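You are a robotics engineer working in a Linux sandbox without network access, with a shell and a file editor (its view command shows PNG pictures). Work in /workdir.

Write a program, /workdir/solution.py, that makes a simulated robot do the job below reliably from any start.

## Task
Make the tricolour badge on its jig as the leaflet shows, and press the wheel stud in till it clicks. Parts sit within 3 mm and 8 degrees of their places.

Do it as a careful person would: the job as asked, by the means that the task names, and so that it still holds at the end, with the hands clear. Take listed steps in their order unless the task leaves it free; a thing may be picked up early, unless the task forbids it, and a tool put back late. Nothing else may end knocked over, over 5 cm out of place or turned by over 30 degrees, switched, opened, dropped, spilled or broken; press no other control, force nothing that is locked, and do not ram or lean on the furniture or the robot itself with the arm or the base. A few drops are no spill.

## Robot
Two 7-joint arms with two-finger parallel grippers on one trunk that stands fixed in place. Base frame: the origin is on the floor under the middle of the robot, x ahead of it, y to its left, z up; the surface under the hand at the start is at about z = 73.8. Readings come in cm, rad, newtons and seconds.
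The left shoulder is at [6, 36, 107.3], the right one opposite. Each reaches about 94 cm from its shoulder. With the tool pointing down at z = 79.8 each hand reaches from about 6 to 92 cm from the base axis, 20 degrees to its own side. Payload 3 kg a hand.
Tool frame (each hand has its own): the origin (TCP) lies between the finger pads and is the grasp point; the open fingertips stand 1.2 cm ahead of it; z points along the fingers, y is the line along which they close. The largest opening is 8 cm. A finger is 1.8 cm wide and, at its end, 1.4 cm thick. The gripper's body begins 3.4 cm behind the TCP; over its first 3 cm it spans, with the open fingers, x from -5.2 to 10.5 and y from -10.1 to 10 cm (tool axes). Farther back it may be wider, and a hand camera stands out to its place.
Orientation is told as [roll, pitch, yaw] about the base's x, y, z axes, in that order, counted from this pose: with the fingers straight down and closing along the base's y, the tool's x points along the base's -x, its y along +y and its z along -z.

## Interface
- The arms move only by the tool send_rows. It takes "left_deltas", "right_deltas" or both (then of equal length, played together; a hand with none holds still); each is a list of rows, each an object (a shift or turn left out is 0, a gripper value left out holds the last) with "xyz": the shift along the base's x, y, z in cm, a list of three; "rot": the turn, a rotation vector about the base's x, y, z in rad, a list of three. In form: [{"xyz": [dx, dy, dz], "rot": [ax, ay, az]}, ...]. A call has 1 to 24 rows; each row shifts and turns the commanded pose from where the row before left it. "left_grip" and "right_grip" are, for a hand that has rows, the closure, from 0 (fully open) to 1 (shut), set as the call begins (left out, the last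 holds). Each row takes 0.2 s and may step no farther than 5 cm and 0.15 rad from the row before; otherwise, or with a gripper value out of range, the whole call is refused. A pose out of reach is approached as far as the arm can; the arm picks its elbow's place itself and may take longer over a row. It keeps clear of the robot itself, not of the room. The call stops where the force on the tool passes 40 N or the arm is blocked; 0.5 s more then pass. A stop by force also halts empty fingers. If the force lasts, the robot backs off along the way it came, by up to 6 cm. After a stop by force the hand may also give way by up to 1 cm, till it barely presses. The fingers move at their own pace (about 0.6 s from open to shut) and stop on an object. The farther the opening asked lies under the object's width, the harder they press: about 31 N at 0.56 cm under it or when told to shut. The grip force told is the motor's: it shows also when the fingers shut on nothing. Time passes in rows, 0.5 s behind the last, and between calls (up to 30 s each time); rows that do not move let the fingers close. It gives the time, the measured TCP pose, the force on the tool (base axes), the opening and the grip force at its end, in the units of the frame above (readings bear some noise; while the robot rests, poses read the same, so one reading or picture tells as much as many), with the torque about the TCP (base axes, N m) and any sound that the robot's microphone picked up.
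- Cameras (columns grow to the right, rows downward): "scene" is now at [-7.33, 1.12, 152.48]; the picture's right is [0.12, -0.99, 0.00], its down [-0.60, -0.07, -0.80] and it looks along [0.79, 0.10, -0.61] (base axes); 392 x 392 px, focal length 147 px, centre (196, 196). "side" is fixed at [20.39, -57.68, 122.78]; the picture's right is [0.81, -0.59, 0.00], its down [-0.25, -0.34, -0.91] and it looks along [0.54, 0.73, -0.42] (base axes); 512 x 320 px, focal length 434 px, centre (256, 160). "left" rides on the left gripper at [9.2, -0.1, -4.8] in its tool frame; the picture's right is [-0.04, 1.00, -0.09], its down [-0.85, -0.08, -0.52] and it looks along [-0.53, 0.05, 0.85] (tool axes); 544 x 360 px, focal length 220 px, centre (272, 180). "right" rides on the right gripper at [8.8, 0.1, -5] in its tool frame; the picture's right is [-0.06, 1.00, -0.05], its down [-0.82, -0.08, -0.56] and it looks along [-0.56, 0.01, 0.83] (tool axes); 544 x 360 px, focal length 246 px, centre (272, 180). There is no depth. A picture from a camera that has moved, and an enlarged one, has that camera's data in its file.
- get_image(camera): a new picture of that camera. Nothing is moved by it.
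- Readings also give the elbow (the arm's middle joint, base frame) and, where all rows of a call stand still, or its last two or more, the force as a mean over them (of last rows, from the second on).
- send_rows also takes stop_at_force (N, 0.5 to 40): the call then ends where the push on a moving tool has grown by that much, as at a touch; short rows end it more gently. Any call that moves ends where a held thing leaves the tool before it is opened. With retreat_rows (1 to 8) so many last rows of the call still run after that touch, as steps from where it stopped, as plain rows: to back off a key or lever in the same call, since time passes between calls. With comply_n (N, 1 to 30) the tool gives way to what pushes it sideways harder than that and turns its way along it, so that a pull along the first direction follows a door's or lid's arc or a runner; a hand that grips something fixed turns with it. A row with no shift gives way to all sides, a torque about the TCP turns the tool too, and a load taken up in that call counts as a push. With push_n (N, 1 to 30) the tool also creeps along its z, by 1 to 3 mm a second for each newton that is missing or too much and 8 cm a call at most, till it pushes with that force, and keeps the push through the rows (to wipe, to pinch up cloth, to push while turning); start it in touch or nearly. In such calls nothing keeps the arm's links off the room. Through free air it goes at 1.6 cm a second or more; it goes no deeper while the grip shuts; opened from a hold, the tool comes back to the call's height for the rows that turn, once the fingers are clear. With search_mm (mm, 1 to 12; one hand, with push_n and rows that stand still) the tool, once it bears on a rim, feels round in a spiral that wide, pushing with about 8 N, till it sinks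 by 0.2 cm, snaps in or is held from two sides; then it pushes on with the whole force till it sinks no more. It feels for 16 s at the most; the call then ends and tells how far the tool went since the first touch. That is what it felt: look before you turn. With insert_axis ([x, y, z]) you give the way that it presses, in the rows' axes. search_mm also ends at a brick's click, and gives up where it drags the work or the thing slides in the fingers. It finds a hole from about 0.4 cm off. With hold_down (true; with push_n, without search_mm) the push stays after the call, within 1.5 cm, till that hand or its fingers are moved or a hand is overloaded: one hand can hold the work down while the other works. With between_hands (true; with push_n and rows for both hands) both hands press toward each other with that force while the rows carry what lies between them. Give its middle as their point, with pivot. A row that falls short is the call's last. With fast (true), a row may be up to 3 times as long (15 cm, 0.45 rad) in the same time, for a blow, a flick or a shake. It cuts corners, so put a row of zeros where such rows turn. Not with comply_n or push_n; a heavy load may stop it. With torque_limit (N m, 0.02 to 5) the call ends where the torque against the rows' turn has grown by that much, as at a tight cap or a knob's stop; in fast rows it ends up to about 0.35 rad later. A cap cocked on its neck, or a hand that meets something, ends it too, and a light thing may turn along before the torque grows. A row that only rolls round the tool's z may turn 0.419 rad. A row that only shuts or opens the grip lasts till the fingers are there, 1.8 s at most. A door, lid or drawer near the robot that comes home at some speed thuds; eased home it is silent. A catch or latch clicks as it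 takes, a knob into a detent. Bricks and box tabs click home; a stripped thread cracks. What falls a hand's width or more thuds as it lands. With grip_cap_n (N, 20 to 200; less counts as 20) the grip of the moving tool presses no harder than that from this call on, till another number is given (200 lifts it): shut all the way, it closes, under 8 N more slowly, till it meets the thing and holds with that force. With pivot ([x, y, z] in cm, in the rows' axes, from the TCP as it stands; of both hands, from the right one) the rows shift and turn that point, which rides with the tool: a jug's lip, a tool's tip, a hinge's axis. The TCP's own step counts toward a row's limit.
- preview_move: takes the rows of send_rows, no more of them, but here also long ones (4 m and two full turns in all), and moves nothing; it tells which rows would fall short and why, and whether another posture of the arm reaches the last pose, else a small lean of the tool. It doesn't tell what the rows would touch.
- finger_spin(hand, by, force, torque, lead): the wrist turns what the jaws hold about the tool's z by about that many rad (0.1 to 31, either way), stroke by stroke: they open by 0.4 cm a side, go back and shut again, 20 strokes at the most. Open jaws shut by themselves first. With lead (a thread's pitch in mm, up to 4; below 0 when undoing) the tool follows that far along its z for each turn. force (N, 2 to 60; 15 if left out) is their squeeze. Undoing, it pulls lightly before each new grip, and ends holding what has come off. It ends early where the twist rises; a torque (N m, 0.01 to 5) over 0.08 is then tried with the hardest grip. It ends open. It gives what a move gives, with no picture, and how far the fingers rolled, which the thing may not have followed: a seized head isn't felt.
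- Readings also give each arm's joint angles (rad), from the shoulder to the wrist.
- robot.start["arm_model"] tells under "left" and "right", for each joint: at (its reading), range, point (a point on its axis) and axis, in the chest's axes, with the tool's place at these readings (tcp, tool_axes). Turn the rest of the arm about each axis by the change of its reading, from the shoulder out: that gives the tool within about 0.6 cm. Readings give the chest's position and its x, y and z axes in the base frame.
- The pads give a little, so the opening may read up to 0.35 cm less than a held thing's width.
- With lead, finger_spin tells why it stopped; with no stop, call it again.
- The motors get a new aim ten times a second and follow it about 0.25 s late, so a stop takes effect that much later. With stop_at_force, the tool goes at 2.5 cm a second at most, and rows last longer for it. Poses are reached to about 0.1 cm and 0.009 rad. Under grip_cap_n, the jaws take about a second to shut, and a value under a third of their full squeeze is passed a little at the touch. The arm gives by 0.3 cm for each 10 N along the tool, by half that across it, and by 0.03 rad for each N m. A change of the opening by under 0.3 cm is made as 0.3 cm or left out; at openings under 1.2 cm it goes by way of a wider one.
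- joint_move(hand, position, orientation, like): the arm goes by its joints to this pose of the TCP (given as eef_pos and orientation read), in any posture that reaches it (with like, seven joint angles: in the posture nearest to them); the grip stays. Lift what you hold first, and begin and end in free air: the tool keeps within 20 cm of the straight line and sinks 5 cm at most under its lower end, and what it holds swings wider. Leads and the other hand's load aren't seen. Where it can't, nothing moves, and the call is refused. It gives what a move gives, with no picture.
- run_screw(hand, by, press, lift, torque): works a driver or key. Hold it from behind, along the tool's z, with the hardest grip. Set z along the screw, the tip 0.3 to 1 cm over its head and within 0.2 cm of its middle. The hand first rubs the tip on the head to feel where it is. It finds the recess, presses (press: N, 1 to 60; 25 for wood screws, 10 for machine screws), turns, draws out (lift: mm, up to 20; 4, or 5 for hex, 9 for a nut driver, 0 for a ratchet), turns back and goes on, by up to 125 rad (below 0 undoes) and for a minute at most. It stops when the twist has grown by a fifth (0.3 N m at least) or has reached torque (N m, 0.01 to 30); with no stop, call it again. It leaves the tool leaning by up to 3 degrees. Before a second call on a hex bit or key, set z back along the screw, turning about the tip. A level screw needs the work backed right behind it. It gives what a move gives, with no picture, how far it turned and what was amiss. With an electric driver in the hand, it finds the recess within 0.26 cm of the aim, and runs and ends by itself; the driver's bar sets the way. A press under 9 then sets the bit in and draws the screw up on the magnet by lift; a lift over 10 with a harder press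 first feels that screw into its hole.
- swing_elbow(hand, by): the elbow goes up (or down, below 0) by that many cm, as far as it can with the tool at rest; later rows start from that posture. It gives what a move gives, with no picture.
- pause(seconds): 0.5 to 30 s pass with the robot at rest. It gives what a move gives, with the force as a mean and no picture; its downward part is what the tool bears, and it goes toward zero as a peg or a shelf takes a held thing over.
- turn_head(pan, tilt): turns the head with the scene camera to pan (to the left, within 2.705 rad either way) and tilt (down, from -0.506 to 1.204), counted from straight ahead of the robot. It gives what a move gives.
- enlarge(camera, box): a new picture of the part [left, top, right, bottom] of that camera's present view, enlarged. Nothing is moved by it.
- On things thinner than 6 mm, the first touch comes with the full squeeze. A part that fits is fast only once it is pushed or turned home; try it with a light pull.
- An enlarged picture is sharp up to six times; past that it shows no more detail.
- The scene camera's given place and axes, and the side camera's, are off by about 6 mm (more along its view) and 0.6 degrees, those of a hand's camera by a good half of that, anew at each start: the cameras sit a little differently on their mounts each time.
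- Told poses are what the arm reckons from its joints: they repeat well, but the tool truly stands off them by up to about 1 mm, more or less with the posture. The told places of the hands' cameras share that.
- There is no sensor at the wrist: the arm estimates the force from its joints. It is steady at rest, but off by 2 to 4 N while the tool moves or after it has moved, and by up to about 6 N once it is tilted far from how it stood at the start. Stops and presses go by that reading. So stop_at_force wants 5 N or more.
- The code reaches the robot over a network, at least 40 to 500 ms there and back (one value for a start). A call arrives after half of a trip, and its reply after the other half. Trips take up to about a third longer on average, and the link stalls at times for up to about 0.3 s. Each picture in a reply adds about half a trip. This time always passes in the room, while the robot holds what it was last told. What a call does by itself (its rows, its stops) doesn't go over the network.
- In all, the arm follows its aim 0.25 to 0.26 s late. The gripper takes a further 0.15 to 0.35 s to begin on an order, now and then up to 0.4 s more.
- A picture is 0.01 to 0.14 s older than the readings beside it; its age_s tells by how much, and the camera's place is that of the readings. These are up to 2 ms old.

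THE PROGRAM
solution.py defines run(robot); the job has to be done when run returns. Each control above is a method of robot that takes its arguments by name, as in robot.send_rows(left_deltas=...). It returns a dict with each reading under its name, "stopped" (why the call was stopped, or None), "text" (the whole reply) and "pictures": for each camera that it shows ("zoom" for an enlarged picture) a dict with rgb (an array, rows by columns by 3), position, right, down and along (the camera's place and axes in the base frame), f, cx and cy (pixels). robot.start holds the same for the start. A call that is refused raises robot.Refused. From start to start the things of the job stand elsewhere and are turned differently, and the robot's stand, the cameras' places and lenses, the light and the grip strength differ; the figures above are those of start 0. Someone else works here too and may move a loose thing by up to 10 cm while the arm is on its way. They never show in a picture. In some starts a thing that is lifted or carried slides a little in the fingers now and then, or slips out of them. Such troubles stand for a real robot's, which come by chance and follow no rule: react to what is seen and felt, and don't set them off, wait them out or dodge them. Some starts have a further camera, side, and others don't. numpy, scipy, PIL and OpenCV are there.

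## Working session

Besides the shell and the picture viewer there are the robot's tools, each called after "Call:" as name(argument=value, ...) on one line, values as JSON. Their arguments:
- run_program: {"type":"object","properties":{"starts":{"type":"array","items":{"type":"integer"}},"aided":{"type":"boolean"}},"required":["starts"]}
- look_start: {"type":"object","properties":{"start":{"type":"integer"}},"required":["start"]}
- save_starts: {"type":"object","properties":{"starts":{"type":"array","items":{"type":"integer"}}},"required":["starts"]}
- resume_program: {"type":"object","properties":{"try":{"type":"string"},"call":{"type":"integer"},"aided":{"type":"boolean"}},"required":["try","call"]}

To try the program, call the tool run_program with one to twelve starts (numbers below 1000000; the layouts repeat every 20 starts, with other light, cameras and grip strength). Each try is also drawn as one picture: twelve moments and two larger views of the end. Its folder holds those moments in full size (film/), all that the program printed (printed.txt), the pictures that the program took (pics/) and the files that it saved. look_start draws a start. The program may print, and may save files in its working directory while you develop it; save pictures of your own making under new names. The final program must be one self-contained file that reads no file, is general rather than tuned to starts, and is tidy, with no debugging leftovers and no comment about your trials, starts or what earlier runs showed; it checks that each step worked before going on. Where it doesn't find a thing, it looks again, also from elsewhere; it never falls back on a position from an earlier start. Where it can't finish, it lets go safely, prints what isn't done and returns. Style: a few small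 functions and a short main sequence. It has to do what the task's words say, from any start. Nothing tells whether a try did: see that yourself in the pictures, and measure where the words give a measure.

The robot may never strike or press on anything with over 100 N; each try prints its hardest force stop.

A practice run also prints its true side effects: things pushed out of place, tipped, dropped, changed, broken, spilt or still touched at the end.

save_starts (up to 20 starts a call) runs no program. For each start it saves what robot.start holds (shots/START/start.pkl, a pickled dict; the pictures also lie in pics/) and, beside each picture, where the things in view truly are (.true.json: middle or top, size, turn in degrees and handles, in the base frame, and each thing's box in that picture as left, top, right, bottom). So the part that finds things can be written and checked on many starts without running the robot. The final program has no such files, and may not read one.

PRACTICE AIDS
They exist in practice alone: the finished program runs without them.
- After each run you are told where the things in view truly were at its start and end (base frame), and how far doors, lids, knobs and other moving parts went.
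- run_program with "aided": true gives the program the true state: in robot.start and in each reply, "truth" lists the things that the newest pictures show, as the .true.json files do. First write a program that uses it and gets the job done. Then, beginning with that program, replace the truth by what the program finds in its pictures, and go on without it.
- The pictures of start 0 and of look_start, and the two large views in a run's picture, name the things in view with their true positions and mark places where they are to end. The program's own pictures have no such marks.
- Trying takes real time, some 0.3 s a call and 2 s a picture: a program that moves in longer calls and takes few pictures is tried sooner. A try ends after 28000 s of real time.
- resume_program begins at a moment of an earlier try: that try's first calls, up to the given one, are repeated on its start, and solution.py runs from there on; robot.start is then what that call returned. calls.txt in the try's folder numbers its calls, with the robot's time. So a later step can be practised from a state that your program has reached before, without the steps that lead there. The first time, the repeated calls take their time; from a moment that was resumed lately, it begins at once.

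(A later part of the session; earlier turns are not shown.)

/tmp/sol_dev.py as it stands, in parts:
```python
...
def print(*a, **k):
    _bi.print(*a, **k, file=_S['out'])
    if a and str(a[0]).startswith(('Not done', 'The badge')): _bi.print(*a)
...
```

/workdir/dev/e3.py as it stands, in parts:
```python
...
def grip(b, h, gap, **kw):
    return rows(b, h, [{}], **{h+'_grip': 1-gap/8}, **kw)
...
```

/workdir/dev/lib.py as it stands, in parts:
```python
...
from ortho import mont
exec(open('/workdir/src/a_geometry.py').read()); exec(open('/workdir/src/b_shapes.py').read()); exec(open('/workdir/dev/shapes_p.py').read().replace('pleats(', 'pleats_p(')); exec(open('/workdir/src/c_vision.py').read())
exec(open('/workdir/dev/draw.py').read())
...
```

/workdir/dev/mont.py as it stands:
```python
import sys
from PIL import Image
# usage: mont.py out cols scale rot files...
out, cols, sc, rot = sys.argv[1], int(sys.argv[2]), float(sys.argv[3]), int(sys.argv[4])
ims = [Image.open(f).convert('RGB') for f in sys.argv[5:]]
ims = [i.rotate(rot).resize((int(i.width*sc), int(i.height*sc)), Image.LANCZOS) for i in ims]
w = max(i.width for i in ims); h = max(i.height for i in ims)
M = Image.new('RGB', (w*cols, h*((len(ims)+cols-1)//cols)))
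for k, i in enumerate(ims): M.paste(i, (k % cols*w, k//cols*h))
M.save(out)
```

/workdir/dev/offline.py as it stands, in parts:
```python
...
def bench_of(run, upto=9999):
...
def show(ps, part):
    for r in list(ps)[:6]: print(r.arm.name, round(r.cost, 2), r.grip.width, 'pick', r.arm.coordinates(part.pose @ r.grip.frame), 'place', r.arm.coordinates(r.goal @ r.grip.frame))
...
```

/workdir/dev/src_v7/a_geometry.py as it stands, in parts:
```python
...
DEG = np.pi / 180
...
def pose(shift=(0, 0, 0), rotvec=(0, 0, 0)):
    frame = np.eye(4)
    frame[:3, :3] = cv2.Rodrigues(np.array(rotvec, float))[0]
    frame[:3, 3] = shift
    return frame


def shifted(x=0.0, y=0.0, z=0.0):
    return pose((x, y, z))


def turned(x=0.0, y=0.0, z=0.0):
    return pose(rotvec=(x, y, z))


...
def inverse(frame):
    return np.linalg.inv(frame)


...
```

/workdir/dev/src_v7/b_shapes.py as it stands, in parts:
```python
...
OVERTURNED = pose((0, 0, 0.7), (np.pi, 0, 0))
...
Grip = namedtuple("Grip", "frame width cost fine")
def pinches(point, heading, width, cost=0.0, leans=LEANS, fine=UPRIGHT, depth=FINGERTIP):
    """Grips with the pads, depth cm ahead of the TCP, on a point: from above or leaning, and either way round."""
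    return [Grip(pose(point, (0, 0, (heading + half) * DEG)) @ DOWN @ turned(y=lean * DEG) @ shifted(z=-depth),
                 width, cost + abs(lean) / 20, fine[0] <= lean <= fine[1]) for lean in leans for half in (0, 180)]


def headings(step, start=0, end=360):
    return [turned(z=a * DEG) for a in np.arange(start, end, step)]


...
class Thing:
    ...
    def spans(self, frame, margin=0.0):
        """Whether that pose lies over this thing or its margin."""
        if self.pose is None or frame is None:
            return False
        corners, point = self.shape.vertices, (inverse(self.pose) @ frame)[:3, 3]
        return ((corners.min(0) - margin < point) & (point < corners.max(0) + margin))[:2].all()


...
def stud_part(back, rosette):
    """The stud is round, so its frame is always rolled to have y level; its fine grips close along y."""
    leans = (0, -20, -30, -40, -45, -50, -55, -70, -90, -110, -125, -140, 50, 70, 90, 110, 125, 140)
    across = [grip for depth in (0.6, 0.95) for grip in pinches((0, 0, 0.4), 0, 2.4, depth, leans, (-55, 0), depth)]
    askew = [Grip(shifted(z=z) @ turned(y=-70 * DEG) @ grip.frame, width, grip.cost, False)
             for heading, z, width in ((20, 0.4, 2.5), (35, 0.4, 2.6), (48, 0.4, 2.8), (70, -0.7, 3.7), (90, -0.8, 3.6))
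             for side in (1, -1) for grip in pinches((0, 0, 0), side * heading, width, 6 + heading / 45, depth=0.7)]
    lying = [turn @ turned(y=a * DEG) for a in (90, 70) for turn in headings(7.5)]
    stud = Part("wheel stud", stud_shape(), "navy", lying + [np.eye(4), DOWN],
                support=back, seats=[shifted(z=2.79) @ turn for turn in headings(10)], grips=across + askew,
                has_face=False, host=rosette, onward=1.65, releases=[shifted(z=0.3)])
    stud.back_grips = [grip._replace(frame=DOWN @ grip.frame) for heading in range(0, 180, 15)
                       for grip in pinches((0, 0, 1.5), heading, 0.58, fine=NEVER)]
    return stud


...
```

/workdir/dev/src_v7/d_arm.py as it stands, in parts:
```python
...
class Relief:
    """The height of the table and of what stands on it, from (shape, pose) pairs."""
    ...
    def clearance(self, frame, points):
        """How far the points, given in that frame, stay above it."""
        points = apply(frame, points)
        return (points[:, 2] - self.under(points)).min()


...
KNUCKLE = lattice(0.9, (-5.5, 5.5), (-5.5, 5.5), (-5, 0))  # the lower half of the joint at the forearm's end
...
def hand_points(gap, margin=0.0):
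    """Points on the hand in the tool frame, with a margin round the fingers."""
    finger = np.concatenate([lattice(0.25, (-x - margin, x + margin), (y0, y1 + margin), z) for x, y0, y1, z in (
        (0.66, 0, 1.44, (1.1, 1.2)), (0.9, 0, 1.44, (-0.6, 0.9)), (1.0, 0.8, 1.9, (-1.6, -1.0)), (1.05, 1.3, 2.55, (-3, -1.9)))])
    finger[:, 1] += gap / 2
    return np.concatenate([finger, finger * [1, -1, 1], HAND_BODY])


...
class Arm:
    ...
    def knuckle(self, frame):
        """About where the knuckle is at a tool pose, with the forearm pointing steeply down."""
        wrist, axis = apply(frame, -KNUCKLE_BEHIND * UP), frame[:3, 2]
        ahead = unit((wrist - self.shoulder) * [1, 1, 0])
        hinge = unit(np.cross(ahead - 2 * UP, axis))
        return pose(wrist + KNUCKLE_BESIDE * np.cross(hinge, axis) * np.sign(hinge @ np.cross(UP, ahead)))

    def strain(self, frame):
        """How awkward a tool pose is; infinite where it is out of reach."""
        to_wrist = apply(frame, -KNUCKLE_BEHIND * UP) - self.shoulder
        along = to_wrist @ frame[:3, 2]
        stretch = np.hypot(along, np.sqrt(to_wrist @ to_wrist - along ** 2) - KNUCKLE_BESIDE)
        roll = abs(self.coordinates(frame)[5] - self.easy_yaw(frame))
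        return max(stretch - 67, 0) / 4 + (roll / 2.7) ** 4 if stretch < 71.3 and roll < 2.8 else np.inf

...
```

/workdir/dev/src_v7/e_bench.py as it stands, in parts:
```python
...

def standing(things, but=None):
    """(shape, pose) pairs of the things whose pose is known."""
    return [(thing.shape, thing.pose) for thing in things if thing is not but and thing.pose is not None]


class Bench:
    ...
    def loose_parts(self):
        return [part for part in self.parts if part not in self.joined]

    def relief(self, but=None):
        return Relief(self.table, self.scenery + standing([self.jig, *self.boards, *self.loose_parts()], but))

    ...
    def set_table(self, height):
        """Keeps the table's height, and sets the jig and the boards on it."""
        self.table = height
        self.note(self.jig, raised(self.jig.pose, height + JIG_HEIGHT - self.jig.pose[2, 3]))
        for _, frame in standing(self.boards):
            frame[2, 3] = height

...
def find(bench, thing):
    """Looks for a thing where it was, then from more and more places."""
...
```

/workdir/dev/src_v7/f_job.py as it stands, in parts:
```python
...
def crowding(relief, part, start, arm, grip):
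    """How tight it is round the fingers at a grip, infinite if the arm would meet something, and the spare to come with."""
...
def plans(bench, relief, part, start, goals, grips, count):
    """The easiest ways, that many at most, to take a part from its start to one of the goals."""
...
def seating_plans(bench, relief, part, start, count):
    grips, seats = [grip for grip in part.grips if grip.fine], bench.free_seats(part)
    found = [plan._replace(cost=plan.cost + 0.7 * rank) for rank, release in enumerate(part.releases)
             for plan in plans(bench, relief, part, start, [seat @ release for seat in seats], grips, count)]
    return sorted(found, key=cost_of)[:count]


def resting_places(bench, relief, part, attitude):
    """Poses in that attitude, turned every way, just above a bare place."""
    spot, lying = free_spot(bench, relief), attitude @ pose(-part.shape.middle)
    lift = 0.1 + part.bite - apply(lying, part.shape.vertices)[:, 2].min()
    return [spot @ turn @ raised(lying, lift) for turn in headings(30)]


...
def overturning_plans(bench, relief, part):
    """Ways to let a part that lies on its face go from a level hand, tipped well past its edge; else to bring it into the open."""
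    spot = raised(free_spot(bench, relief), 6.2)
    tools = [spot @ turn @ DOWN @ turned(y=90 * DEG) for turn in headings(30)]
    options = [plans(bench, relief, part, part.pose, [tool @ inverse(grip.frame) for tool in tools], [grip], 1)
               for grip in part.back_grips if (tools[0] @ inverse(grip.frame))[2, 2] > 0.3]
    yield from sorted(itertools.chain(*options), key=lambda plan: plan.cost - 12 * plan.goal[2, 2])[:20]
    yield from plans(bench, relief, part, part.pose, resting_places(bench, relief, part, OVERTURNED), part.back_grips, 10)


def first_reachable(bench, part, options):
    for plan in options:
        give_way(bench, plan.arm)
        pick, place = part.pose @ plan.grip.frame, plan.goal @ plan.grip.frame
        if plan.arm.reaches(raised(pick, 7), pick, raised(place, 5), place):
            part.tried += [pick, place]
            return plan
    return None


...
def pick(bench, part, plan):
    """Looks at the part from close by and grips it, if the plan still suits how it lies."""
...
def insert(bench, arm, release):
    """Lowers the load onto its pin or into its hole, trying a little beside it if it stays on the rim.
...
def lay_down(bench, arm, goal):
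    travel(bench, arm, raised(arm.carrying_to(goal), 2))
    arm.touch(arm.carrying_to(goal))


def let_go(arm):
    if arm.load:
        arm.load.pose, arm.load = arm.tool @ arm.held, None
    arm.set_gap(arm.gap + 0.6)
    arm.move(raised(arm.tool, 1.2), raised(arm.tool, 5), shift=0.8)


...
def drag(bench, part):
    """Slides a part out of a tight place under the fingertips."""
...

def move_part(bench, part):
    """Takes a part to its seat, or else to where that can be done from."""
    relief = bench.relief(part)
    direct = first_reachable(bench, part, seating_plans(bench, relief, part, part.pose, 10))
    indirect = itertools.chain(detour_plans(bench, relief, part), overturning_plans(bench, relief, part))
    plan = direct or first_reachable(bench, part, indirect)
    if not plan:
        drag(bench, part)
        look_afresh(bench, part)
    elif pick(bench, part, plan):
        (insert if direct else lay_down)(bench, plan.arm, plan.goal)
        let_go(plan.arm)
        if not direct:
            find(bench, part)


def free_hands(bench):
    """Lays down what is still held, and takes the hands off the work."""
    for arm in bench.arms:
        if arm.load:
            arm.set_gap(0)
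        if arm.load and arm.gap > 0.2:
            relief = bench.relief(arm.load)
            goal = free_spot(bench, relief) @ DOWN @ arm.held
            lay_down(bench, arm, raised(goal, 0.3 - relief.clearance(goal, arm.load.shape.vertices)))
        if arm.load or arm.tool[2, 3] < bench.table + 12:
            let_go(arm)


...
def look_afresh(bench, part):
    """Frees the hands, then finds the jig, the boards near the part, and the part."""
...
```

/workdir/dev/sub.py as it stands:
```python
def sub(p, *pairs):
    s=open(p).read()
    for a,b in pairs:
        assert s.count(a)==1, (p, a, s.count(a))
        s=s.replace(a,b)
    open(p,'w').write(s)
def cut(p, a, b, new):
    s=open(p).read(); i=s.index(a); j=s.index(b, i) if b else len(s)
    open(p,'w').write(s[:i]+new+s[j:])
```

View /tmp/m.png

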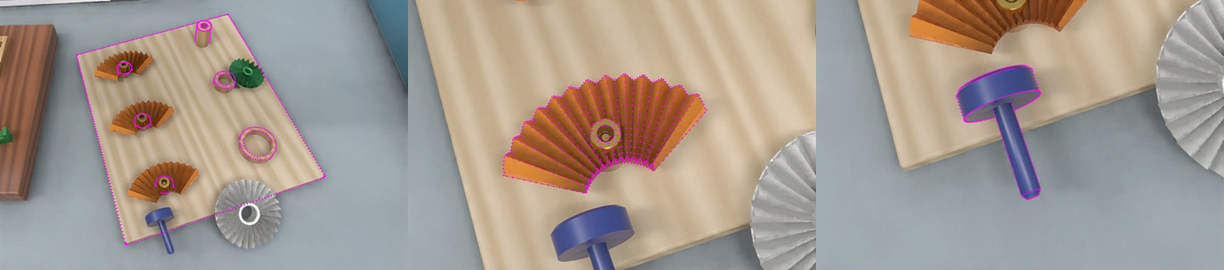

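```bash
cd /workdir && grep -n "DRAG" -B6 runs/029_start71/log.txt | cut -c1-200 | head -20; cat > /tmp/t.py <<'EOF'
exec(open('/workdir/dev/offline.py').read())
b,L=bench_of('029_start74',166); b.set_table(73.46)
s=b.stud
print([ (p.name, None if p.pose is None else p.pose[:3,3]) for p in b.loose_parts()])
rel=b.relief(s)
print(s.pose)
out=[]
for g in s.grips:
    for a in b.arms:
        t=s.pose@g.frame
        if t[2,2]<-0.5:
            out.append((round(rel.clearance(t,hand_points(g.width+.55,.12)),2), round(rel.clearance(a.knuckle(t),KNUCKLE),1), a.name, g.width, round(g.cost,1), round(a.strain(t),1), crowding(rel,s,s.pose,a,g)))
for o in sorted(out,reverse=True)[:12]: print(o)
EOF
python /tmp/t.py; python dev/mont.py /tmp/m.png 3 0.5 0 runs/029_start74/o164.jpg runs/029_start74/o166.jpg runs/029_start74/o169.jpg
```

```text
425-     rel [-0.1   0.1   0.08] [ 0.18 -0.39  0.22] [-0.03  0.01  1.42]
426-     back [-0.  0.  0.] tilt 0.0 yaw -0.0
427-TRI small rosette [-0.01  0.06  0.  ] [ 0.14 -0.36  0.13]
428-SEAT small rosette True [-0.    0.06  0.  ] [0.   0.   0.22]
429-PLAN none wheel stud
430-PLAN none wheel stud
431:PLAN [352] DRAG wheel stud cost 0
[('wheel stud', array([ 47.98, -16.79,  74.49]))]
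[[ -0.03  -1.    -0.07  47.98]
 [  0.35  -0.07   0.93 -16.79]
 [ -0.94   0.     0.35  74.49]
 [  0.     0.     0.     1.  ]]
(np.float64(0.23), np.float64(17.2), 'left', 3.6, 8.0, inf, (np.int64(2), 0.6))
(np.float64(0.23), np.float64(17.2), 'left', 3.6, 8.0, inf, (np.int64(2), 0.6))
(np.float64(0.23), np.float64(17.2), 'left', 3.6, 8.0, np.float64(0.0), (np.int64(2), 0.6))
(np.float64(0.23), np.float64(17.2), 'left', 3.6, 8.0, np.float64(0.0), (np.int64(2), 0.6))
(np.float64(0.23), np.float64(17.1), 'right', 3.6, 8.0, np.float64(0.3), (np.int64(2), 0.6))
(np.float64(0.23), np.float64(17.1), 'right', 3.6, 8.0, np.float64(0.3), (np.int64(2), 0.6))
(np.float64(0.23), np.float64(17.1), 'right', 3.6, 8.0, np.float64(0.0), (np.int64(2), 0.6))
(np.float64(0.23), np.float64(17.1), 'right', 3.6, 8.0, np.float64(0.0), (np.int64(2), 0.6))
(np.float64(0.1), np.float64(18.3), 'right', 3.6, 8.5, np.float64(0.3), (np.int64(2), 0.6))
(np.float64(0.1), np.float64(18.3), 'right', 3.6, 8.5, np.float64(0.3), (np.int64(2), 0.6))
(np.float64(0.1), np.float64(18.3), 'right', 3.6, 8.5, np.float64(0.0), (np.int64(2), 0.6))
(np.float64(0.1), np.float64(18.3), 'right', 3.6, 8.5, np.float64(0.0), (np.int64(2), 0.6))
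```

View /tmp/m.png

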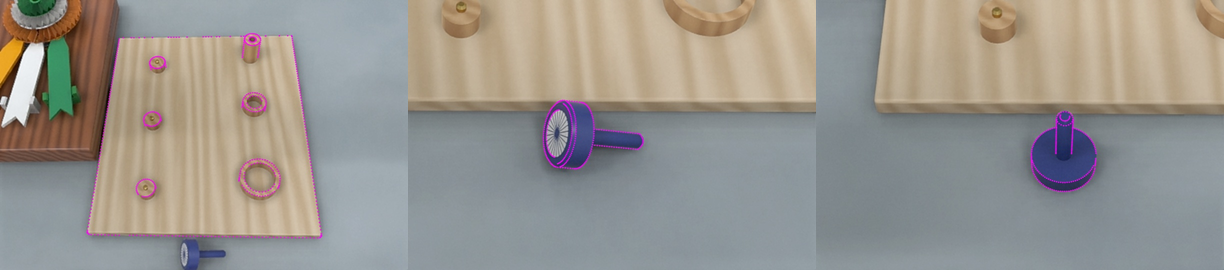

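```bash
cd /workdir && grep -n "stud" runs/029_start71/log.txt | cut -c1-200 | head -12; grep -n "board\|jig:" runs/029_start71/log.txt | head -3 | cut -c1-160; python dev/mont.py /tmp/m.png 3 0.5 0 runs/029_start71/o002.jpg $(grep "wheel stud: \[" runs/029_start71/log.txt | head -2 | sed 's/.*#\([0-9]*\) .*/runs\/029_start71\/o\1.jpg/')
```

```text
16:  #010 run/survey wheel stud: [0.69] [ 78.51 -15.17  75.25] tilt 89.7 yaw 91.3 d [-0.42  0.11 -0.37]
429:PLAN none wheel stud
430:PLAN none wheel stud
431:PLAN [352] DRAG wheel stud cost 0
443:  #142 look_afresh/find wheel stud: [0.15 0.65] [ 77.03 -15.    74.98] tilt 0.5v yaw 178.9 d [ 2.07 -1.49  0.04]
444:PLAN none wheel stud
445:PLAN [377] OVERTURN wheel stud right cost 2.05 grip [-0.38 -0.65 -2.43] w 0.58 c 1.95 pick [ 77.05 -15.75  77.42   0.67   0.03   1.62] place [48.61 -0.   79.39 -1.36 -0.79  2.09] real 749
447:  #143 move_part/pick wheel stud: [0.26 0.34] NONE [ 76.8  -14.92  75.88] tilt 88.9 yaw 130.2 d [-0.22  0.08  0.9 ]
448:wheel stud: it isn't where it was
454:  #146 look_afresh/find wheel stud: [0.62] [ 77.09 -14.99  74.9 ] tilt 0.5v yaw 152.4 d [ 0.09  0.   -0.08]
455:PLAN none wheel stud
456:PLAN [395] OVERTURN wheel stud right cost 2.56 grip [ 0.63  0.17 -2.51] w 0.58 c 1.65 pick [ 76.59 -14.54  77.4   -0.39  -0.43  -0.74] place [48.6  -0.   79.39 -0.79 -1.36  2.62] real 775
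5:  #001 survey/find jig: [0.63] [73.79  5.33 76.82] tilt 0.1 yaw -4.1 d [ 0.38 -0.42 -0.34]
8:  #002 run/survey rosette board: [0.57] [ 69.48 -13.11  73.15] tilt 0.1 yaw 0.9 d [0.48 0.14 0.18]
17:  #011 run/survey tail board: [0.5] [70.44 24.76 72.93] tilt 0.1 yaw 1.8 d [ 0.44  0.01 -0.38]
```

View /tmp/m.png

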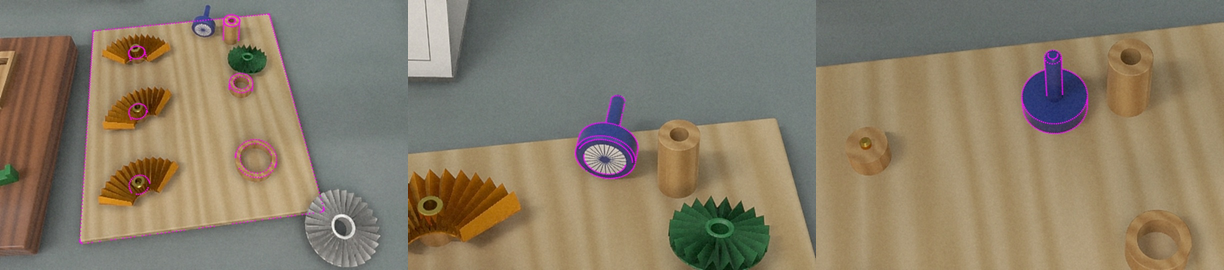

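```bash
cd /workdir && cat dev/sub.py; cat > /tmp/e.py <<'EOF'
exec(open('/workdir/dev/sub.py').read())
sub('src/f_job.py',
('''    """Ways to let a part that lies on its face go from a level hand, tipped well past its edge; else to bring it into the open."""''',
 '''    """Ways to let a part that lies on its face go from a level hand, tipped well past its edge."""'''),
('''    yield from plans(bench, relief, part, part.pose, resting_places(bench, relief, part, OVERTURNED), part.back_grips, 10)
''', '''

def clearing_plans(bench, relief, part):
    """Ways to bring the part into the open as it lies."""
    rests = resting_places(bench, relief, part, pose(-part.pose[:3, 3]) @ part.pose)
    yield from plans(bench, relief, part, part.pose, rests, part.grips + part.back_grips, 10)


def in_the_way(bench, other, part):
    """Whether only that other part keeps the fingers from this one."""
    def can_take(relief):
        return any(clearing_plans(bench, relief, part))

    near = other is not part and other.spans(part.pose, margin=14)
    return near and can_take(bench.relief(part, other)) and not can_take(bench.relief(part))
'''),
)
cut('src/f_job.py', 'def move_part(', 'def free_hands(', '''def lay_aside(bench, part, options):
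    """Lays a part down elsewhere by one of these plans; if none will do, it is slid out."""
    plan = first_reachable(bench, part, options)
    if not plan:
        drag(bench, part)
        look_afresh(bench, part)
    elif pick(bench, part, plan):
        lay_down(bench, plan.arm, plan.goal)
        let_go(plan.arm)
        find(bench, part)


def move_part(bench, part):
    """Takes a part to its seat, or else to where that can be done from. A part that is in its way is laid aside first."""
    relief = bench.relief(part)
    plan = first_reachable(bench, part, seating_plans(bench, relief, part, part.pose, 10))
    if plan:
        if pick(bench, part, plan):
            insert(bench, plan.arm, plan.goal)
            let_go(plan.arm)
        return
    for other in bench.loose_parts():
        if in_the_way(bench, other, part):
            find(bench, other)
            if in_the_way(bench, other, part):
                lay_aside(bench, other, clearing_plans(bench, bench.relief(other), other))
            return
    kinds = (detour_plans, overturning_plans, clearing_plans)
    lay_aside(bench, part, itertools.chain(*(kind(bench, relief, part) for kind in kinds)))


''')
sub('src/e_bench.py',
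('''def standing(things, but=None):
    """(shape, pose) pairs of the things whose pose is known."""
    return [(thing.shape, thing.pose) for thing in things if thing is not but and thing.pose is not None]''',
'''def standing(things, *but):
    """(shape, pose) pairs of the things whose pose is known."""
    return [(thing.shape, thing.pose) for thing in things if thing not in but and thing.pose is not None]'''),
('''    def relief(self, but=None):
        return Relief(self.table, self.scenery + standing([self.jig, *self.boards, *self.loose_parts()], but))''',
'''    def relief(self, *but):
        return Relief(self.table, self.scenery + standing([self.jig, *self.boards, *self.loose_parts()], *but))'''))
sub('src/b_shapes.py',
('''    askew = [Grip(shifted(z=z) @ turned(y=-70 * DEG) @ grip.frame, width, grip.cost, False)
             for heading, z, width in ((20, 0.4, 2.5), (35, 0.4, 2.6), (48, 0.4, 2.8), (70, -0.7, 3.7), (90, -0.8, 3.6))
             for side in (1, -1) for grip in pinches((0, 0, 0), side * heading, width, 6 + heading / 45, depth=0.7)]
    lying = [turn @ turned(y=a * DEG) for a in (90, 70) for turn in headings(7.5)]
''','''    slopes = [turned(y=a * DEG) for a in (90, 70)]
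    askew = [Grip(shifted(z=z) @ inverse(slope) @ grip.frame, width, grip.cost, False) for slope in slopes
             for heading, z, width in ((20, 0.4, 2.5), (35, 0.4, 2.6), (48, 0.4, 2.8), (70, -0.7, 3.7), (90, -0.8, 3.6))
             for side in (1, -1) for grip in pinches((0, 0, 0), side * heading, width, 6 + heading / 45, depth=0.7)]
    lying = [turn @ slope for slope in slopes for turn in headings(7.5)]
'''))
EOF
python /tmp/e.py; cat > /tmp/t.py <<'EOF'
exec(open('/workdir/dev/offline.py').read())
for run,n,tb in (('029_start74',166,73.46),('029_start71',140,None)):
    b,L=bench_of(run,n); b.set_table(tb or b.jig.pose[2,3]-3.5)
    s=b.stud; rel=b.relief(s); print(run, s.pose[:3,3])
    for k in (detour_plans, clearing_plans):
        t=time.time(); print(k.__name__); show(list(k(b,rel,s))[:3],s); print(time.time()-t)
b,L=bench_of('029_start74',98); b.set_table(73.46)
print([(p.name,p.pose[:3,3]) for p in b.loose_parts()])
f=[p for p in b.loose_parts() if p.name=='fan'][-1]
for o in b.loose_parts():
    t=time.time(); print(o.name,in_the_way(b,o,f), time.time()-t)
show(clearing_plans(b,b.relief(b.stud),b.stud),b.stud)
EOF
python /tmp/t.py
```

```text
def sub(p, *pairs):
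    s=open(p).read()
    for a,b in pairs:
        assert s.count(a)==1, (p, a, s.count(a))
        s=s.replace(a,b)
    open(p,'w').write(s)
def cut(p, a, b, new):
    s=open(p).read(); i=s.index(a); j=s.index(b, i) if b else len(s)
    open(p,'w').write(s[:i]+new+s[j:])
029_start74 [ 47.98 -16.79  74.49]
detour_plans
right 8.31 2.6 pick [ 47.82 -16.47  75.32   0.08  -0.19   2.22] place [46.55  1.49 75.42 -0.29 -0.2   2.18]
left 8.32 2.6 pick [ 47.82 -16.47  75.32   0.08  -0.19  -0.92] place [46.55  1.49 75.42 -0.29 -0.2  -0.96]
right 8.96 2.6 pick [ 47.82 -16.47  75.32   0.08  -0.19  -0.92] place [45.33  0.63 75.42  0.03 -0.35  0.09]
1.9483938217163086
clearing_plans
right 8.3 2.6 pick [ 47.82 -16.47  75.32   0.08  -0.19   2.22] place [46.47  1.16 75.52  0.08 -0.19  2.22]
left 8.3 2.6 pick [ 47.82 -16.47  75.32   0.08  -0.19  -0.92] place [46.47  1.16 75.52  0.08 -0.19 -0.92]
right 8.96 2.6 pick [ 47.82 -16.47  75.32   0.08  -0.19  -0.92] place [45.58  0.38 75.52  0.21 -0.03  0.13]
0.8939497470855713
029_start71 [ 78.51 -15.17  75.25]
detour_plans
right 7.72 2.8 pick [ 78.13 -15.07  75.96   0.     0.01   0.58] place [47.49  0.65 75.32 -0.   -0.    0.31]
right 7.91 3.7 pick [ 79.19 -15.35  75.95   0.     0.01   0.96] place [48.44  0.1  75.32 -0.    0.    0.7 ]
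right 8.12 3.7 pick [ 79.12 -15.45  75.94   0.14  -0.09   0.96] place [48.35  0.02 75.31  0.11 -0.13  0.7 ]
0.8239822387695312
clearing_plans
right 7.64 2.8 pick [ 78.13 -15.07  75.96   0.     0.01   0.58] place [47.36  0.33 75.33  0.    0.01  0.58]
right 7.85 3.7 pick [ 79.19 -15.35  75.95   0.     0.01   0.96] place [48.42  0.05 75.32  0.    0.01  0.96]
right 8.06 3.7 pick [ 79.12 -15.45  75.94   0.14  -0.09   0.96] place [48.35 -0.05 75.31  0.14 -0.09  0.96]
0.26447296142578125
[('fan', array([72.01, -1.14, 77.45])), ('fan', array([ 55.57, -21.11,  75.02])), ('large rosette', array([ 55.2 , -27.51,  74.53])), ('small rosette', array([ 69.19, -29.32,  75.06])), ('wheel stud', array([ 54.33, -20.12,  75.52]))]
fan False 4.57763671875e-05
fan False 9.5367431640625e-07
large rosette False 0.42913818359375
small rosette False 0.4314453601837158
wheel stud True 0.5213971138000488
right 2.7 0.58 pick [ 52.02 -20.87  76.3    0.27  -0.84   3.46] place [45.3   0.32 75.55 -0.18 -0.86  2.93]
right 2.89 0.58 pick [ 52.17 -21.05  76.36   0.44  -0.68   3.35] place [45.34  0.09 75.61  0.04 -0.81  2.82]
right 3.0 0.58 pick [ 52.1  -20.84  76.39   0.24  -0.74   3.46] place [45.38  0.3  75.64 -0.16 -0.76  2.93]
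right 3.14 0.58 pick [ 52.03 -20.64  76.36   0.05  -0.81   3.57] place [45.43  0.52 75.61 -0.36 -0.72  3.04]
left 3.4 0.58 pick [ 52.02 -20.87  76.3    0.27  -0.84  -2.83] place [46.48 -1.49 75.55  0.86 -0.18 -1.78]
left 3.48 0.58 pick [ 52.03 -20.64  76.36   0.05  -0.81  -2.72] place [47.03 -1.44 75.61  0.81  0.05 -1.15]
```

```bash
cd /workdir && cat > /tmp/e.py <<'EOF'
exec(open('/workdir/dev/sub.py').read())
cut('src/f_job.py', 'def in_the_way(', 'def first_reachable(', '''def blocker(bench, part):
    """The loose part, if there is one, that alone keeps the fingers from this one."""
    for other in [None] + bench.loose_parts():
        if any(clearing_plans(bench, bench.relief(part, other), part)):
            return other
    return None


''')
cut('src/f_job.py', 'def lay_aside(', 'def free_hands(', '''def lay_aside(bench, part, *planners):
    """Lays a part down elsewhere by the first plan that will do; without one it is slid out."""
    relief = bench.relief(part)
    plan = first_reachable(bench, part, (plan for planner in planners for plan in planner(bench, relief, part)))
    if not plan:
        drag(bench, part)
        look_afresh(bench, part)
    elif pick(bench, part, plan):
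        lay_down(bench, plan.arm, plan.goal)
        let_go(plan.arm)
        find(bench, part)


def make_room(bench, part):
    """Lays aside what is in the way of a part, or else the part itself."""
    other = blocker(bench, part)
    if other:
        find(bench, other)
    if other and other is blocker(bench, part):
        lay_aside(bench, other, clearing_plans)
    else:
        lay_aside(bench, part, detour_plans, overturning_plans, clearing_plans)


def move_part(bench, part):
    """Takes a part to its seat, if that can be done with one grip, and otherwise makes room for it."""
    plan = first_reachable(bench, part, seating_plans(bench, bench.relief(part), part, part.pose, 10))
    if not plan:
        make_room(bench, part)
    elif pick(bench, part, plan):
        insert(bench, plan.arm, plan.goal)
        let_go(plan.arm)


''')
EOF
python /tmp/e.py; ./build.sh dev; grep -n "OVERTURNED" src/*.py; python dev/brief.py 029_start79 | cut -c1-260 | head -12;  python dev/brief.py 029_start90 | cut -c1-260 | head -8
```

```text
src/b_shapes.py:96:OVERTURNED = pose((0, 0, 0.7), (np.pi, 0, 0))
src/b_shapes.py:153:        sides = [np.eye(4), OVERTURNED][:1 + has_face]
== 029_start79
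 cal0.43 cal0.41 #1:0.6
[40] back left c3.21 #16:0.59 i(-.05,-.00,.36|5,1|j.67) !! it keeps shifting #33:0.65 #34:0.66 #35:0.48
[106] back right c0.69 #36:0.55 i(.07,-.05,.04|0,-0|j.57) S(.04,-.01|0,0|j.62) OK
[134] green tail right c7.72 #47:0.66
[138] green tail right c0.82 #48:0.78 i(-.04,-.07,.09|6,0|j.54) S(.03,.02|0,-0|j.52) OK
[164] white tail right c1.15 #59:0.6 i(.04,-.03,.29|6,-0|j.5) S(.08,.11|0,-1|j.45) OK
[192] orange tail left c0.10 #70:0.67 i(.02,-.07,.10|6,0|j.41) S(.07,-.01|0,0|j.39) OK S(.13,-.01|0,-1|j.5) OK S(.02,.11|0,-1|j.46) OK
[227] fan right c0.79 #89:0.61 i(.01,-.01,.13|0,-0|j.44) #98:0.42 S(.02,-.01|1,-1|j.48) OK
[253] fan right c1.42 #100:0.58 i(.10,-.02,.08|0,-0|j.48) S(.04,-.01|0,0|j.48) OK
[279] fan right c0.50 #111:0.61 i(-.10,-.00,.16|0,0|j.43) S(.04,-.03|0,0|j.49) OK #124:0.4 S(.06,-.03|1,-0|j.48) OK S(.04,-.02|1,1|j.48) OK
[313] large rosette right c0.33 #130:0.62 i(-.01,.00,.12|0,-0|j.45) S(.13,.01|1,0|j.48) OK
== 029_start90
 cal0.38 cal0.38 #1:0.58
[41] back left c1.50 #16:0.57 i(-.03,.05,.13|0,0|j.64) S(.41,-.08|0,-0|j.62) NOTSEATED
[67] back left c1.70 #27:0.55 [77]the held thing left the tool; the commanded pose i !! the held thing left the tool; the comman #28:0.53 #29:0.68 #30NONE(back 0.02) #31NONE(back 0.15) #32NONE(back 0.21) #33NONE(back 0.15) #34:0.52 S(.40,-.11|0,-0|j.63) NOTSEA
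[108] back right c1.74 #39:0.56 i(.02,.06,.03|1,0|j.56) jm S(.21,-.07|0,-0|j.61) OK
PLAN none green tail
[138] green tail left c6.20 #50:0.55 #51:0.7
[160] green tail left c0.19 #52:0.75 i(.01,-.01,.13|5,0|j.61) S(.04,.02|0,0|j.54) OK
```

```bash
cd /workdir && awk '/PLAN \[41\]/,/PLAN none green/' runs/029_start90/log.txt | cut -c1-190 | grep -v "feel err"; awk '/PLAN \[40\]/,/PLAN \[106/' runs/029_start79/log.txt | cut -c1-190 | grep -v "feel err"
```

```text
PLAN [41] back left cost 1.50 grip [-0.21  0.    1.23] w 5.36 c 0.60 pick [79.74 27.89 75.77  0.02  0.1  -0.23] place [73.21  8.68 78.39  0.   -0.17  0.03] real 100
     [43] t=83.4 left 1 rows {'grip_cap_n': 20, 'left_grip': 0.20499999999999996} -> [79.79 27.84 80.73] F [0.8, 2.1, 0.0] gap 6.51  
  #016 move_part/pick back: [0.57] [79.62 28.11 74.56] tilt 16.3 yaw -13.0 d [0.02 0.19 0.03]
     [46] t=88.9 left 12 rows {'stop_at_force': 8} -> [79.77 28.12 76.55] F [1.3, 0.5, -0.3] gap 6.51  
     touch [0.9, 2.6, 0.4] [-0.07 -0.03 -0.12]
     [50] t=96.2 left 1 rows {'grip_cap_n': 20, 'left_grip': 1.0} -> [79.77 28.05 75.7 ] F [-1.0, 0.8, 0.0] gap 5.34  
  #017 insert/check_hold back: [0.53] [73.45  8.63 79.64] tilt 0.3 yaw 1.5 d [-0.02 -0.05 -0.02]
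  #018 check_hold/check_jig jig: [0.67] [73.4   8.9  77.11] tilt 0.1 yaw 1.8 d [-0.02  0.21  0.03]
     rel [ 0.04 -0.27  2.53] [-0.18 -0.31 -0.28] 
  #019 line_up/check_hold back: [0.5] [73.33  8.87 78.4 ] tilt 0.2 yaw 1.9 d [ 0.01  0.01 -0.  ]
  #020 check_hold/check_jig jig: [0.68] [73.35  8.88 77.13] tilt 0.1 yaw 1.9 d [-0.04 -0.02  0.02]
     rel [-0.02 -0.01  1.27] [ 0.18 -0.03 -0.01] 
     [56] t=106.3 left 3 rows {'stop_at_force': 8} -> [73.29  8.92 79.18] F [0.1, 2.0, 1.3] gap 5.34  
     [57] t=107.8 left 3 rows {'stop_at_force': 8} -> [73.18  8.83 78.96] F [0.0, 1.5, -0.6] gap 5.34  
     [58] t=109.3 left 3 rows {'stop_at_force': 8} -> [73.2   8.91 78.6 ] F [0.4, 3.8, 1.2] gap 5.34  
     [59] t=110.9 left 3 rows {'stop_at_force': 8} -> [73.19  8.87 78.4 ] F [1.5, 3.7, -0.7] gap 5.34  
  #021 insert/check_hold back: [0.46 0.46] [73.34  8.88 77.26] tilt 0.2 yaw 2.0 d [0.01 0.01 0.02]
  #022 check_hold/check_jig jig: [0.64] [73.37  8.84 77.13] tilt 0.1 yaw 1.8 d [ 0.02 -0.04  0.01]
     rel [-0.03  0.05  0.13] [0.16 0.05 0.24] 
     [61] t=114.3 left 1 rows {'grip_cap_n': 20, 'left_grip': 0.25750000000000006} -> [73.19  8.87 78.41] F [1.5, 3.8, -0.6] gap 5.93  
  #023 on_seat/sighting back: [0.51] [73.39  8.86 77.1 ] tilt 0.0 yaw 2.0 d [ 0.02  0.02 -0.03]
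  #024 sighting/check_jig jig: [0.61] [74.06  9.05 76.91] tilt 0.2 yaw 2.1 d [ 0.69  0.21 -0.22]
     rel [-0.67 -0.16  0.19] [ 0.09 -0.14 -0.08] 
     back [-0.67 -0.16  0.19] tilt 0.2 yaw -0.1
  #025 on_seat/sighting back: [0.48 0.48] [73.32  8.88 77.17] tilt 0.0 yaw 2.0 d [-0.74 -0.17  0.26]
  #026 sighting/check_jig jig: [0.62] [73.83  8.89 77.16] tilt 0.2 yaw 2.0 d [-0.23 -0.17  0.25]
     rel [-0.51  0.02  0.01] [ 0.19 -0.1   0.07] 
     back [-0.51  0.02  0.01] tilt 0.2 yaw 0.1
TRI back [-0.41 -0.05 -0.08] [ 0.14 -0.12 -0.01]
SEAT back False [-0.51  0.02  0.01] [ 0.19 -0.1   0.07]
PLAN [67] back left cost 1.70 grip [0.   0.   1.25] w 5.36 c 0.10 pick [73.32  8.88 78.42 -0.   -0.    0.04] place [73.83  8.89 78.49 -0.    0.    0.03] real 144
     [69] t=127.2 left 1 rows {'grip_cap_n': 20, 'left_grip': 0.20499999999999996} -> [73.36  8.9  83.36] F [1.3, 3.8, -1.8] gap 6.32  
  #027 move_part/pick back: [0.55] [73.35  8.89 77.11] tilt 0.0 yaw 2.0 d [ 0.04  0.   -0.06]
     [72] t=132.8 left 12 rows {'stop_at_force': 8} -> [73.33  8.88 79.16] F [0.9, 3.4, -0.2] gap 6.32  
     touch [2.1, 1.5, 0.9] [-0.   -0.02  0.07]
     [76] t=139.7 left 1 rows {'grip_cap_n': 20, 'left_grip': 1.0} -> [73.35  8.89 78.32] F [0.3, 2.4, -0.3] gap 5.34  
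     [77] t=141.3 left 3 rows {} -> [73.33  8.87 79.86] F [-0.1, 1.6, -2.2] gap 4.56 STOP stopped in row 3 (left hand): the held thing left the tool; the commanded pose is now the measured o
back: stopped in row 3 (left hand): the held thing left the tool; the commanded pose is now the measured one
     [78] t=142.4 left 1 rows {'grip_cap_n': 20, 'left_grip': 1.0} -> [73.34  8.87 79.86] F [-0.1, 1.7, -2.2] gap 1.87  
     [80] t=149.0 left 7 rows {'stop_at_force': 8} -> [48.73 -0.05 76.38] F [0.1, 0.0, -0.1] gap 0.0  
     touch [-1.6, 3.0, 0.8] [-0.03  0.02 -0.1 ]
     [84] t=156.0 left 1 rows {'grip_cap_n': 20, 'left_grip': 0.925} -> [48.65  0.01 75.62] F [-1.7, 2.9, 0.6] gap 0.59  
  #028 look_afresh/find jig: [0.53] [73.38  8.72 77.08] tilt 0.1 yaw 1.8 d [-0.45 -0.16 -0.08]
TABLE 73.58 -> 73.58
  #029 look_afresh/find rosette board: [0.68] [ 68.4  -11.83  73.43] tilt 0.0 yaw -3.5 d [-0.01  0.01 -0.15]
  #030 look_afresh/find back: [0.01 0.01 0.02 0.02] NONE [47.72  0.47 73.33] tilt 10.0v yaw 7.8 d [-0.94  0.46 -1.06]
  #031 look_afresh/find back: [0.08 0.1  0.11 0.15] NONE [26.27 -3.91 76.68] tilt 25.5v yaw -175.1 d [-0.34  0.97  1.43]
  #032 look_afresh/find back: [0.15 0.18 0.18 0.21] NONE [ 56.71 -17.81  74.44] tilt 40.0v yaw -113.7 d [ 1.14  0.99 -0.81]
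  #033 look_afresh/find back: [0.04 0.12 0.12 0.15] NONE [60.41  1.86 75.54] tilt 41.7v yaw 94.7 d [0.01 1.89 0.28]
  #034 look_afresh/find back: [0.52] [73.26  8.74 77.17] tilt 0.0 yaw 1.8 d [-1.62 -0.01  1.92]
  #035 on_seat/sighting back: [0.54] [73.35  8.86 77.11] tilt 0.0 yaw 1.8 d [-0.03  0.13  0.03]
  #036 sighting/check_jig jig: [0.61] [74.13  9.13 76.83] tilt 0.1 yaw 2.0 d [ 0.75  0.4  -0.25]
     rel [-0.79 -0.24  0.28] [ 0.14 -0.01 -0.23] 
     back [-0.79 -0.24  0.28] tilt 0.1 yaw -0.2
  #037 on_seat/sighting back: [0.47 0.47] [73.28  8.9  77.13] tilt 0.0 yaw 1.8 d [-0.86 -0.23  0.3 ]
  #038 sighting/check_jig jig: [0.63] [73.82  8.9  77.12] tilt 0.2 yaw 2.0 d [-0.32 -0.23  0.29]
     rel [-0.54  0.02  0.01] [ 0.17 -0.01 -0.21] 
     back [-0.54  0.02  0.01] tilt 0.2 yaw -0.2
TRI back [-0.39 -0.07 -0.11] [ 0.15 -0.01 -0.22]
SEAT back False [-0.54  0.02  0.01] [ 0.17 -0.01 -0.21]
PLAN [108] back right cost 1.74 grip [-0.41  0.    1.18] w 5.36 c 1.10 pick [72.87  8.89 78.31  0.01 -0.35  3.17] place [73.41  8.89 78.37  0.01 -0.35  3.18] real 255
     [111] t=240.9 right 1 rows {'grip_cap_n': 20, 'right_grip': 0.20499999999999996} -> [72.9   8.91 83.39] F [-0.5, -1.0, 2.2] gap 6.51  
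  #039 move_part/pick back: [0.56] [73.3   8.89 77.08] tilt 0.0 yaw 2.5 d [ 0.02 -0.01 -0.05]
     [114] t=246.4 right 12 rows {'stop_at_force': 8} -> [72.91  8.81 79.04] F [1.5, -1.5, 5.0] gap 6.51  
     touch [1.1, -0.7, 2.6] [-0.01  0.03  0.03]
     [118] t=253.5 right 1 rows {'grip_cap_n': 20, 'right_grip': 1.0} -> [72.9   8.9  78.29] F [1.3, -1.0, 2.4] gap 5.3  
  #040 insert/check_hold back: [0.48] [73.7   8.84 79.62] tilt 0.5 yaw 1.9 d [-0.03  0.04 -0.04]
  #041 check_hold/check_jig jig: [0.61] [73.27  8.87 76.99] tilt 0.5 yaw 2.6 d [-0.54 -0.02 -0.13]
     rel [ 0.42 -0.07  2.63] [ 0.4   0.24 -0.72] 
  #042 line_up/check_hold back: [0.46 0.46] [73.38  8.9  78.24] tilt 0.7 yaw 2.8 d [ 0.05 -0.06 -0.04]
  #043 check_hold/check_jig jig: [0.58] [73.32  8.89 77.  ] tilt 0.6 yaw 2.7 d [0.05 0.01 0.01]
     rel [0.04 0.   1.24] [-0.21 -0.09  0.12] 
     [124] t=262.3 right 3 rows {'stop_at_force': 8} -> [72.94  8.89 79.2 ] F [1.7, -0.7, 2.8] gap 5.3  
     [125] t=263.8 right 3 rows {'stop_at_force': 8} -> [72.83  8.98 78.94] F [1.2, -1.1, 3.4] gap 5.3  
     [126] t=265.3 right 3 rows {'stop_at_force': 8} -> [72.96  8.81 78.64] F [-0.3, 0.7, 3.8] gap 5.3  
     [127] t=266.9 right 3 rows {'stop_at_force': 8} -> [72.96  8.94 78.38] F [-0.4, -4.1, 2.8] gap 5.3  
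  #044 insert/check_hold back: [0.49] [73.37  8.93 77.12] tilt 0.6 yaw 2.7 d [-0.01  0.03  0.03]
  #045 check_hold/check_jig jig: [0.56] [73.35  8.87 77.09] tilt 0.7 yaw 2.7 d [ 0.03 -0.02  0.09]
     rel [0.02 0.06 0.03] [-0.26 -0.58  0.  ] 
     [129] t=269.3 right 1 rows {'grip_cap_n': 20, 'right_grip': 0.26250000000000007} -> [72.9   9.07 78.36] F [0.2, -1.9, 3.7] gap 5.93  
  #046 on_seat/sighting back: [0.52] [73.17  8.95 77.03] tilt 0.0 yaw 2.6 d [-0.18  0.09 -0.06]
  #047 sighting/check_jig jig: [0.63] [73.26  8.96 76.99] tilt 0.4 yaw 2.6 d [-0.09  0.09 -0.1 ]
     rel [-0.09  0.    0.04] [ 0.18 -0.41 -0.08] 
     back [-0.09  0.    0.04] tilt 0.4 yaw -0.1
     joint_move 287.4 [-0.028, -0.518, -0.059, 2.58, -0.038, 1.077, -0.066] None
  #048 on_seat/sighting back: [0.47 0.47] [73.3   8.91 77.15] tilt 0.0 yaw 1.8 d [ 0.04 -0.05  0.16]
  #049 sighting/check_jig jig: [0.61] [73.87  8.88 77.1 ] tilt 0.4 yaw 1.9 d [ 0.6  -0.08  0.11]
     rel [-0.56  0.05  0.04] [ 0.27 -0.35 -0.06] 
     back [-0.56  0.05  0.04] tilt 0.4 yaw -0.1
TRI back [-0.21 -0.02 -0.07] [ 0.23 -0.38 -0.07]
SEAT back True [-0.  0.  0.] [-0.   -0.   -0.06]
PLAN none green tail
PLAN [40] back left cost 3.21 grip [-0.2   0.04  1.48] w 5.36 c 1.70 pick [76.39 16.72 77.34 -0.14 -0.26 -0.58] place [75.5  -7.92 79.64 -0.05 -0.17 -0.26] real 91
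     [42] t=62.6 left 1 rows {'grip_cap_n': 20, 'left_grip': 0.20499999999999996} -> [76.44 16.76 82.35] F [0.1, 0.8, -1.0] gap 6.4  
  #016 move_part/pick back: [0.59] [76.7 16.5 75.9] tilt 6.8 yaw -21.3 d [-0.03 -0.05  0.  ]
     [45] t=67.0 left 12 rows {'stop_at_force': 8} -> [76.32 16.65 78.01] F [-1.5, 0.9, 0.7] gap 6.4  
     touch [0.3, 0.9, -0.5] [ 0.02 -0.1  -0.04]
     [49] t=72.7 left 1 rows {'grip_cap_n': 20, 'left_grip': 1.0} -> [76.39 16.57 77.31] F [0.3, 0.8, -0.5] gap 5.2  
  #017 insert/check_hold back: [0.51] [75.74 -8.   80.68] tilt 0.6 yaw -3.2 d [ 0.03 -0.1   0.02]
  #018 check_hold/check_jig jig: [0.64] [75.68 -8.07 78.02] tilt 0.2 yaw -3.3 d [-0.03 -0.09 -0.06]
     rel [0.05 0.07 2.67] [-0.36 -0.71  0.11] 
  #019 line_up/check_hold back: [0.49] [75.64 -8.04 79.19] tilt 0.5 yaw -3.3 d [-0.05  0.    0.01]
  #020 check_hold/check_jig jig: [0.69] [75.65 -8.05 78.02] tilt 0.2 yaw -3.3 d [-0.02  0.01 -0.  ]
     rel [-0.02  0.01  1.18] [0.25 0.24 0.04] 
     [56] t=81.3 left 3 rows {'stop_at_force': 8} -> [75.44 -7.97 80.33] F [1.0, -0.8, -0.6] gap 5.2  
     [57] t=82.5 left 3 rows {'stop_at_force': 8} -> [75.5  -8.01 80.08] F [-0.1, -0.7, 0.0] gap 5.2  
     [58] t=83.7 left 3 rows {'stop_at_force': 8} -> [75.55 -8.05 79.92] F [-1.2, -0.7, 1.7] gap 5.17  
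     [59] t=85.0 left 4 rows {'stop_at_force': 8} -> [75.5  -8.02 79.77] F [-2.4, -0.8, 4.0] gap 5.17  
  #021 insert/check_hold back: [0.51] [75.66 -8.05 78.37] tilt 5.2 yaw -2.3 d [0.04 0.02 0.01]
  #022 check_hold/check_jig jig: [0.67] [75.71 -8.05 78.01] tilt 0.2 yaw -3.3 d [ 0.05  0.   -0.01]
     rel [-0.05 -0.    0.36] [-0.98 -5.39  0.93] 
  #023 line_up/check_hold back: [0.5] [75.32 -7.82 79.33] tilt 0.2 yaw -3.2 d [-0.    0.03 -0.01]
  #024 check_hold/check_jig jig: [0.73] [75.69 -8.04 78.  ] tilt 0.3 yaw -3.2 d [-0.02  0.01 -0.01]
     rel [-0.39  0.2   1.33] [-0.05 -0.41  0.03] 
  #025 line_up/check_hold back: [0.52] [75.31 -7.75 79.4 ] tilt 0.1 yaw -3.3 d [-0.04 -0.03  0.03]
  #026 check_hold/check_jig jig: [0.72] [75.68 -8.02 78.02] tilt 0.3 yaw -3.2 d [-0.01  0.02  0.02]
     rel [-0.38  0.25  1.38] [-0.03 -0.35 -0.03] 
  #027 line_up/check_hold back: [0.51] [75.35 -7.78 79.24] tilt 0.5 yaw -3.2 d [ 0.04  0.02 -0.04]
  #028 check_hold/check_jig jig: [0.74] [75.68 -8.02 78.  ] tilt 0.3 yaw -3.2 d [ 0.01 -0.01 -0.02]
     rel [-0.35  0.22  1.24] [-0.44 -0.18  0.04] 
  #029 line_up/check_hold back: [0.5] [75.33 -7.71 79.39] tilt 0.1 yaw -3.2 d [-0.02 -0.   -0.02]
  #030 check_hold/check_jig jig: [0.72] [75.69 -8.01 77.98] tilt 0.3 yaw -3.2 d [ 0.01  0.01 -0.02]
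     rel [-0.38  0.27  1.41] [ 0.02 -0.32  0.02] 
  #031 line_up/check_hold back: [0.49] [75.37 -7.75 79.32] tilt 0.5 yaw -3.1 d [0.02 0.   0.03]
  #032 check_hold/check_jig jig: [0.72] [75.69 -8.03 78.  ] tilt 0.3 yaw -3.2 d [-0.01 -0.02  0.02]
     rel [-0.34  0.26  1.32] [-0.35 -0.12  0.09] 
back: it keeps shifting
     [86] t=111.9 left 1 rows {'grip_cap_n': 20, 'left_grip': 1.0} -> [75.34 -7.74 80.74] F [-0.3, 0.3, -0.7] gap 5.17  
     [88] t=118.0 left 7 rows {'stop_at_force': 8} -> [50.51 -0.05 77.73] F [1.3, -1.1, 0.4] gap 5.17  
     touch [0.2, -1.1, -1.1] [-0.08  0.02  0.01]
     [92] t=123.4 left 1 rows {'grip_cap_n': 20, 'left_grip': 0.27875000000000005} -> [50.47  0.03 76.99] F [0.2, -0.9, -0.5] gap 5.78  
  #033 look_afresh/find jig: [0.65] [75.77 -8.15 78.07] tilt 0.0 yaw -3.4 d [ 0.08 -0.12  0.08]
TABLE 74.58 -> 74.58
  #034 look_afresh/find tail board: [0.66] [69.37 10.38 74.06] tilt 0.2 yaw -6.6 d [ 0.03  0.02 -0.52]
  #035 look_afresh/find back: [0.48 0.48 0.48 0.37] [50.41  0.23 75.02] tilt 7.2 yaw 15.9 d [ 0.04  0.18 -0.61]
PLAN [106] back right cost 0.69 grip [0.   0.   1.25] w 5.36 c 0.10 pick [50.26  0.19 76.26  0.04 -0.12  3.42] place [75.77 -8.15 79.41  0.   -0.    3.08] real 198
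```

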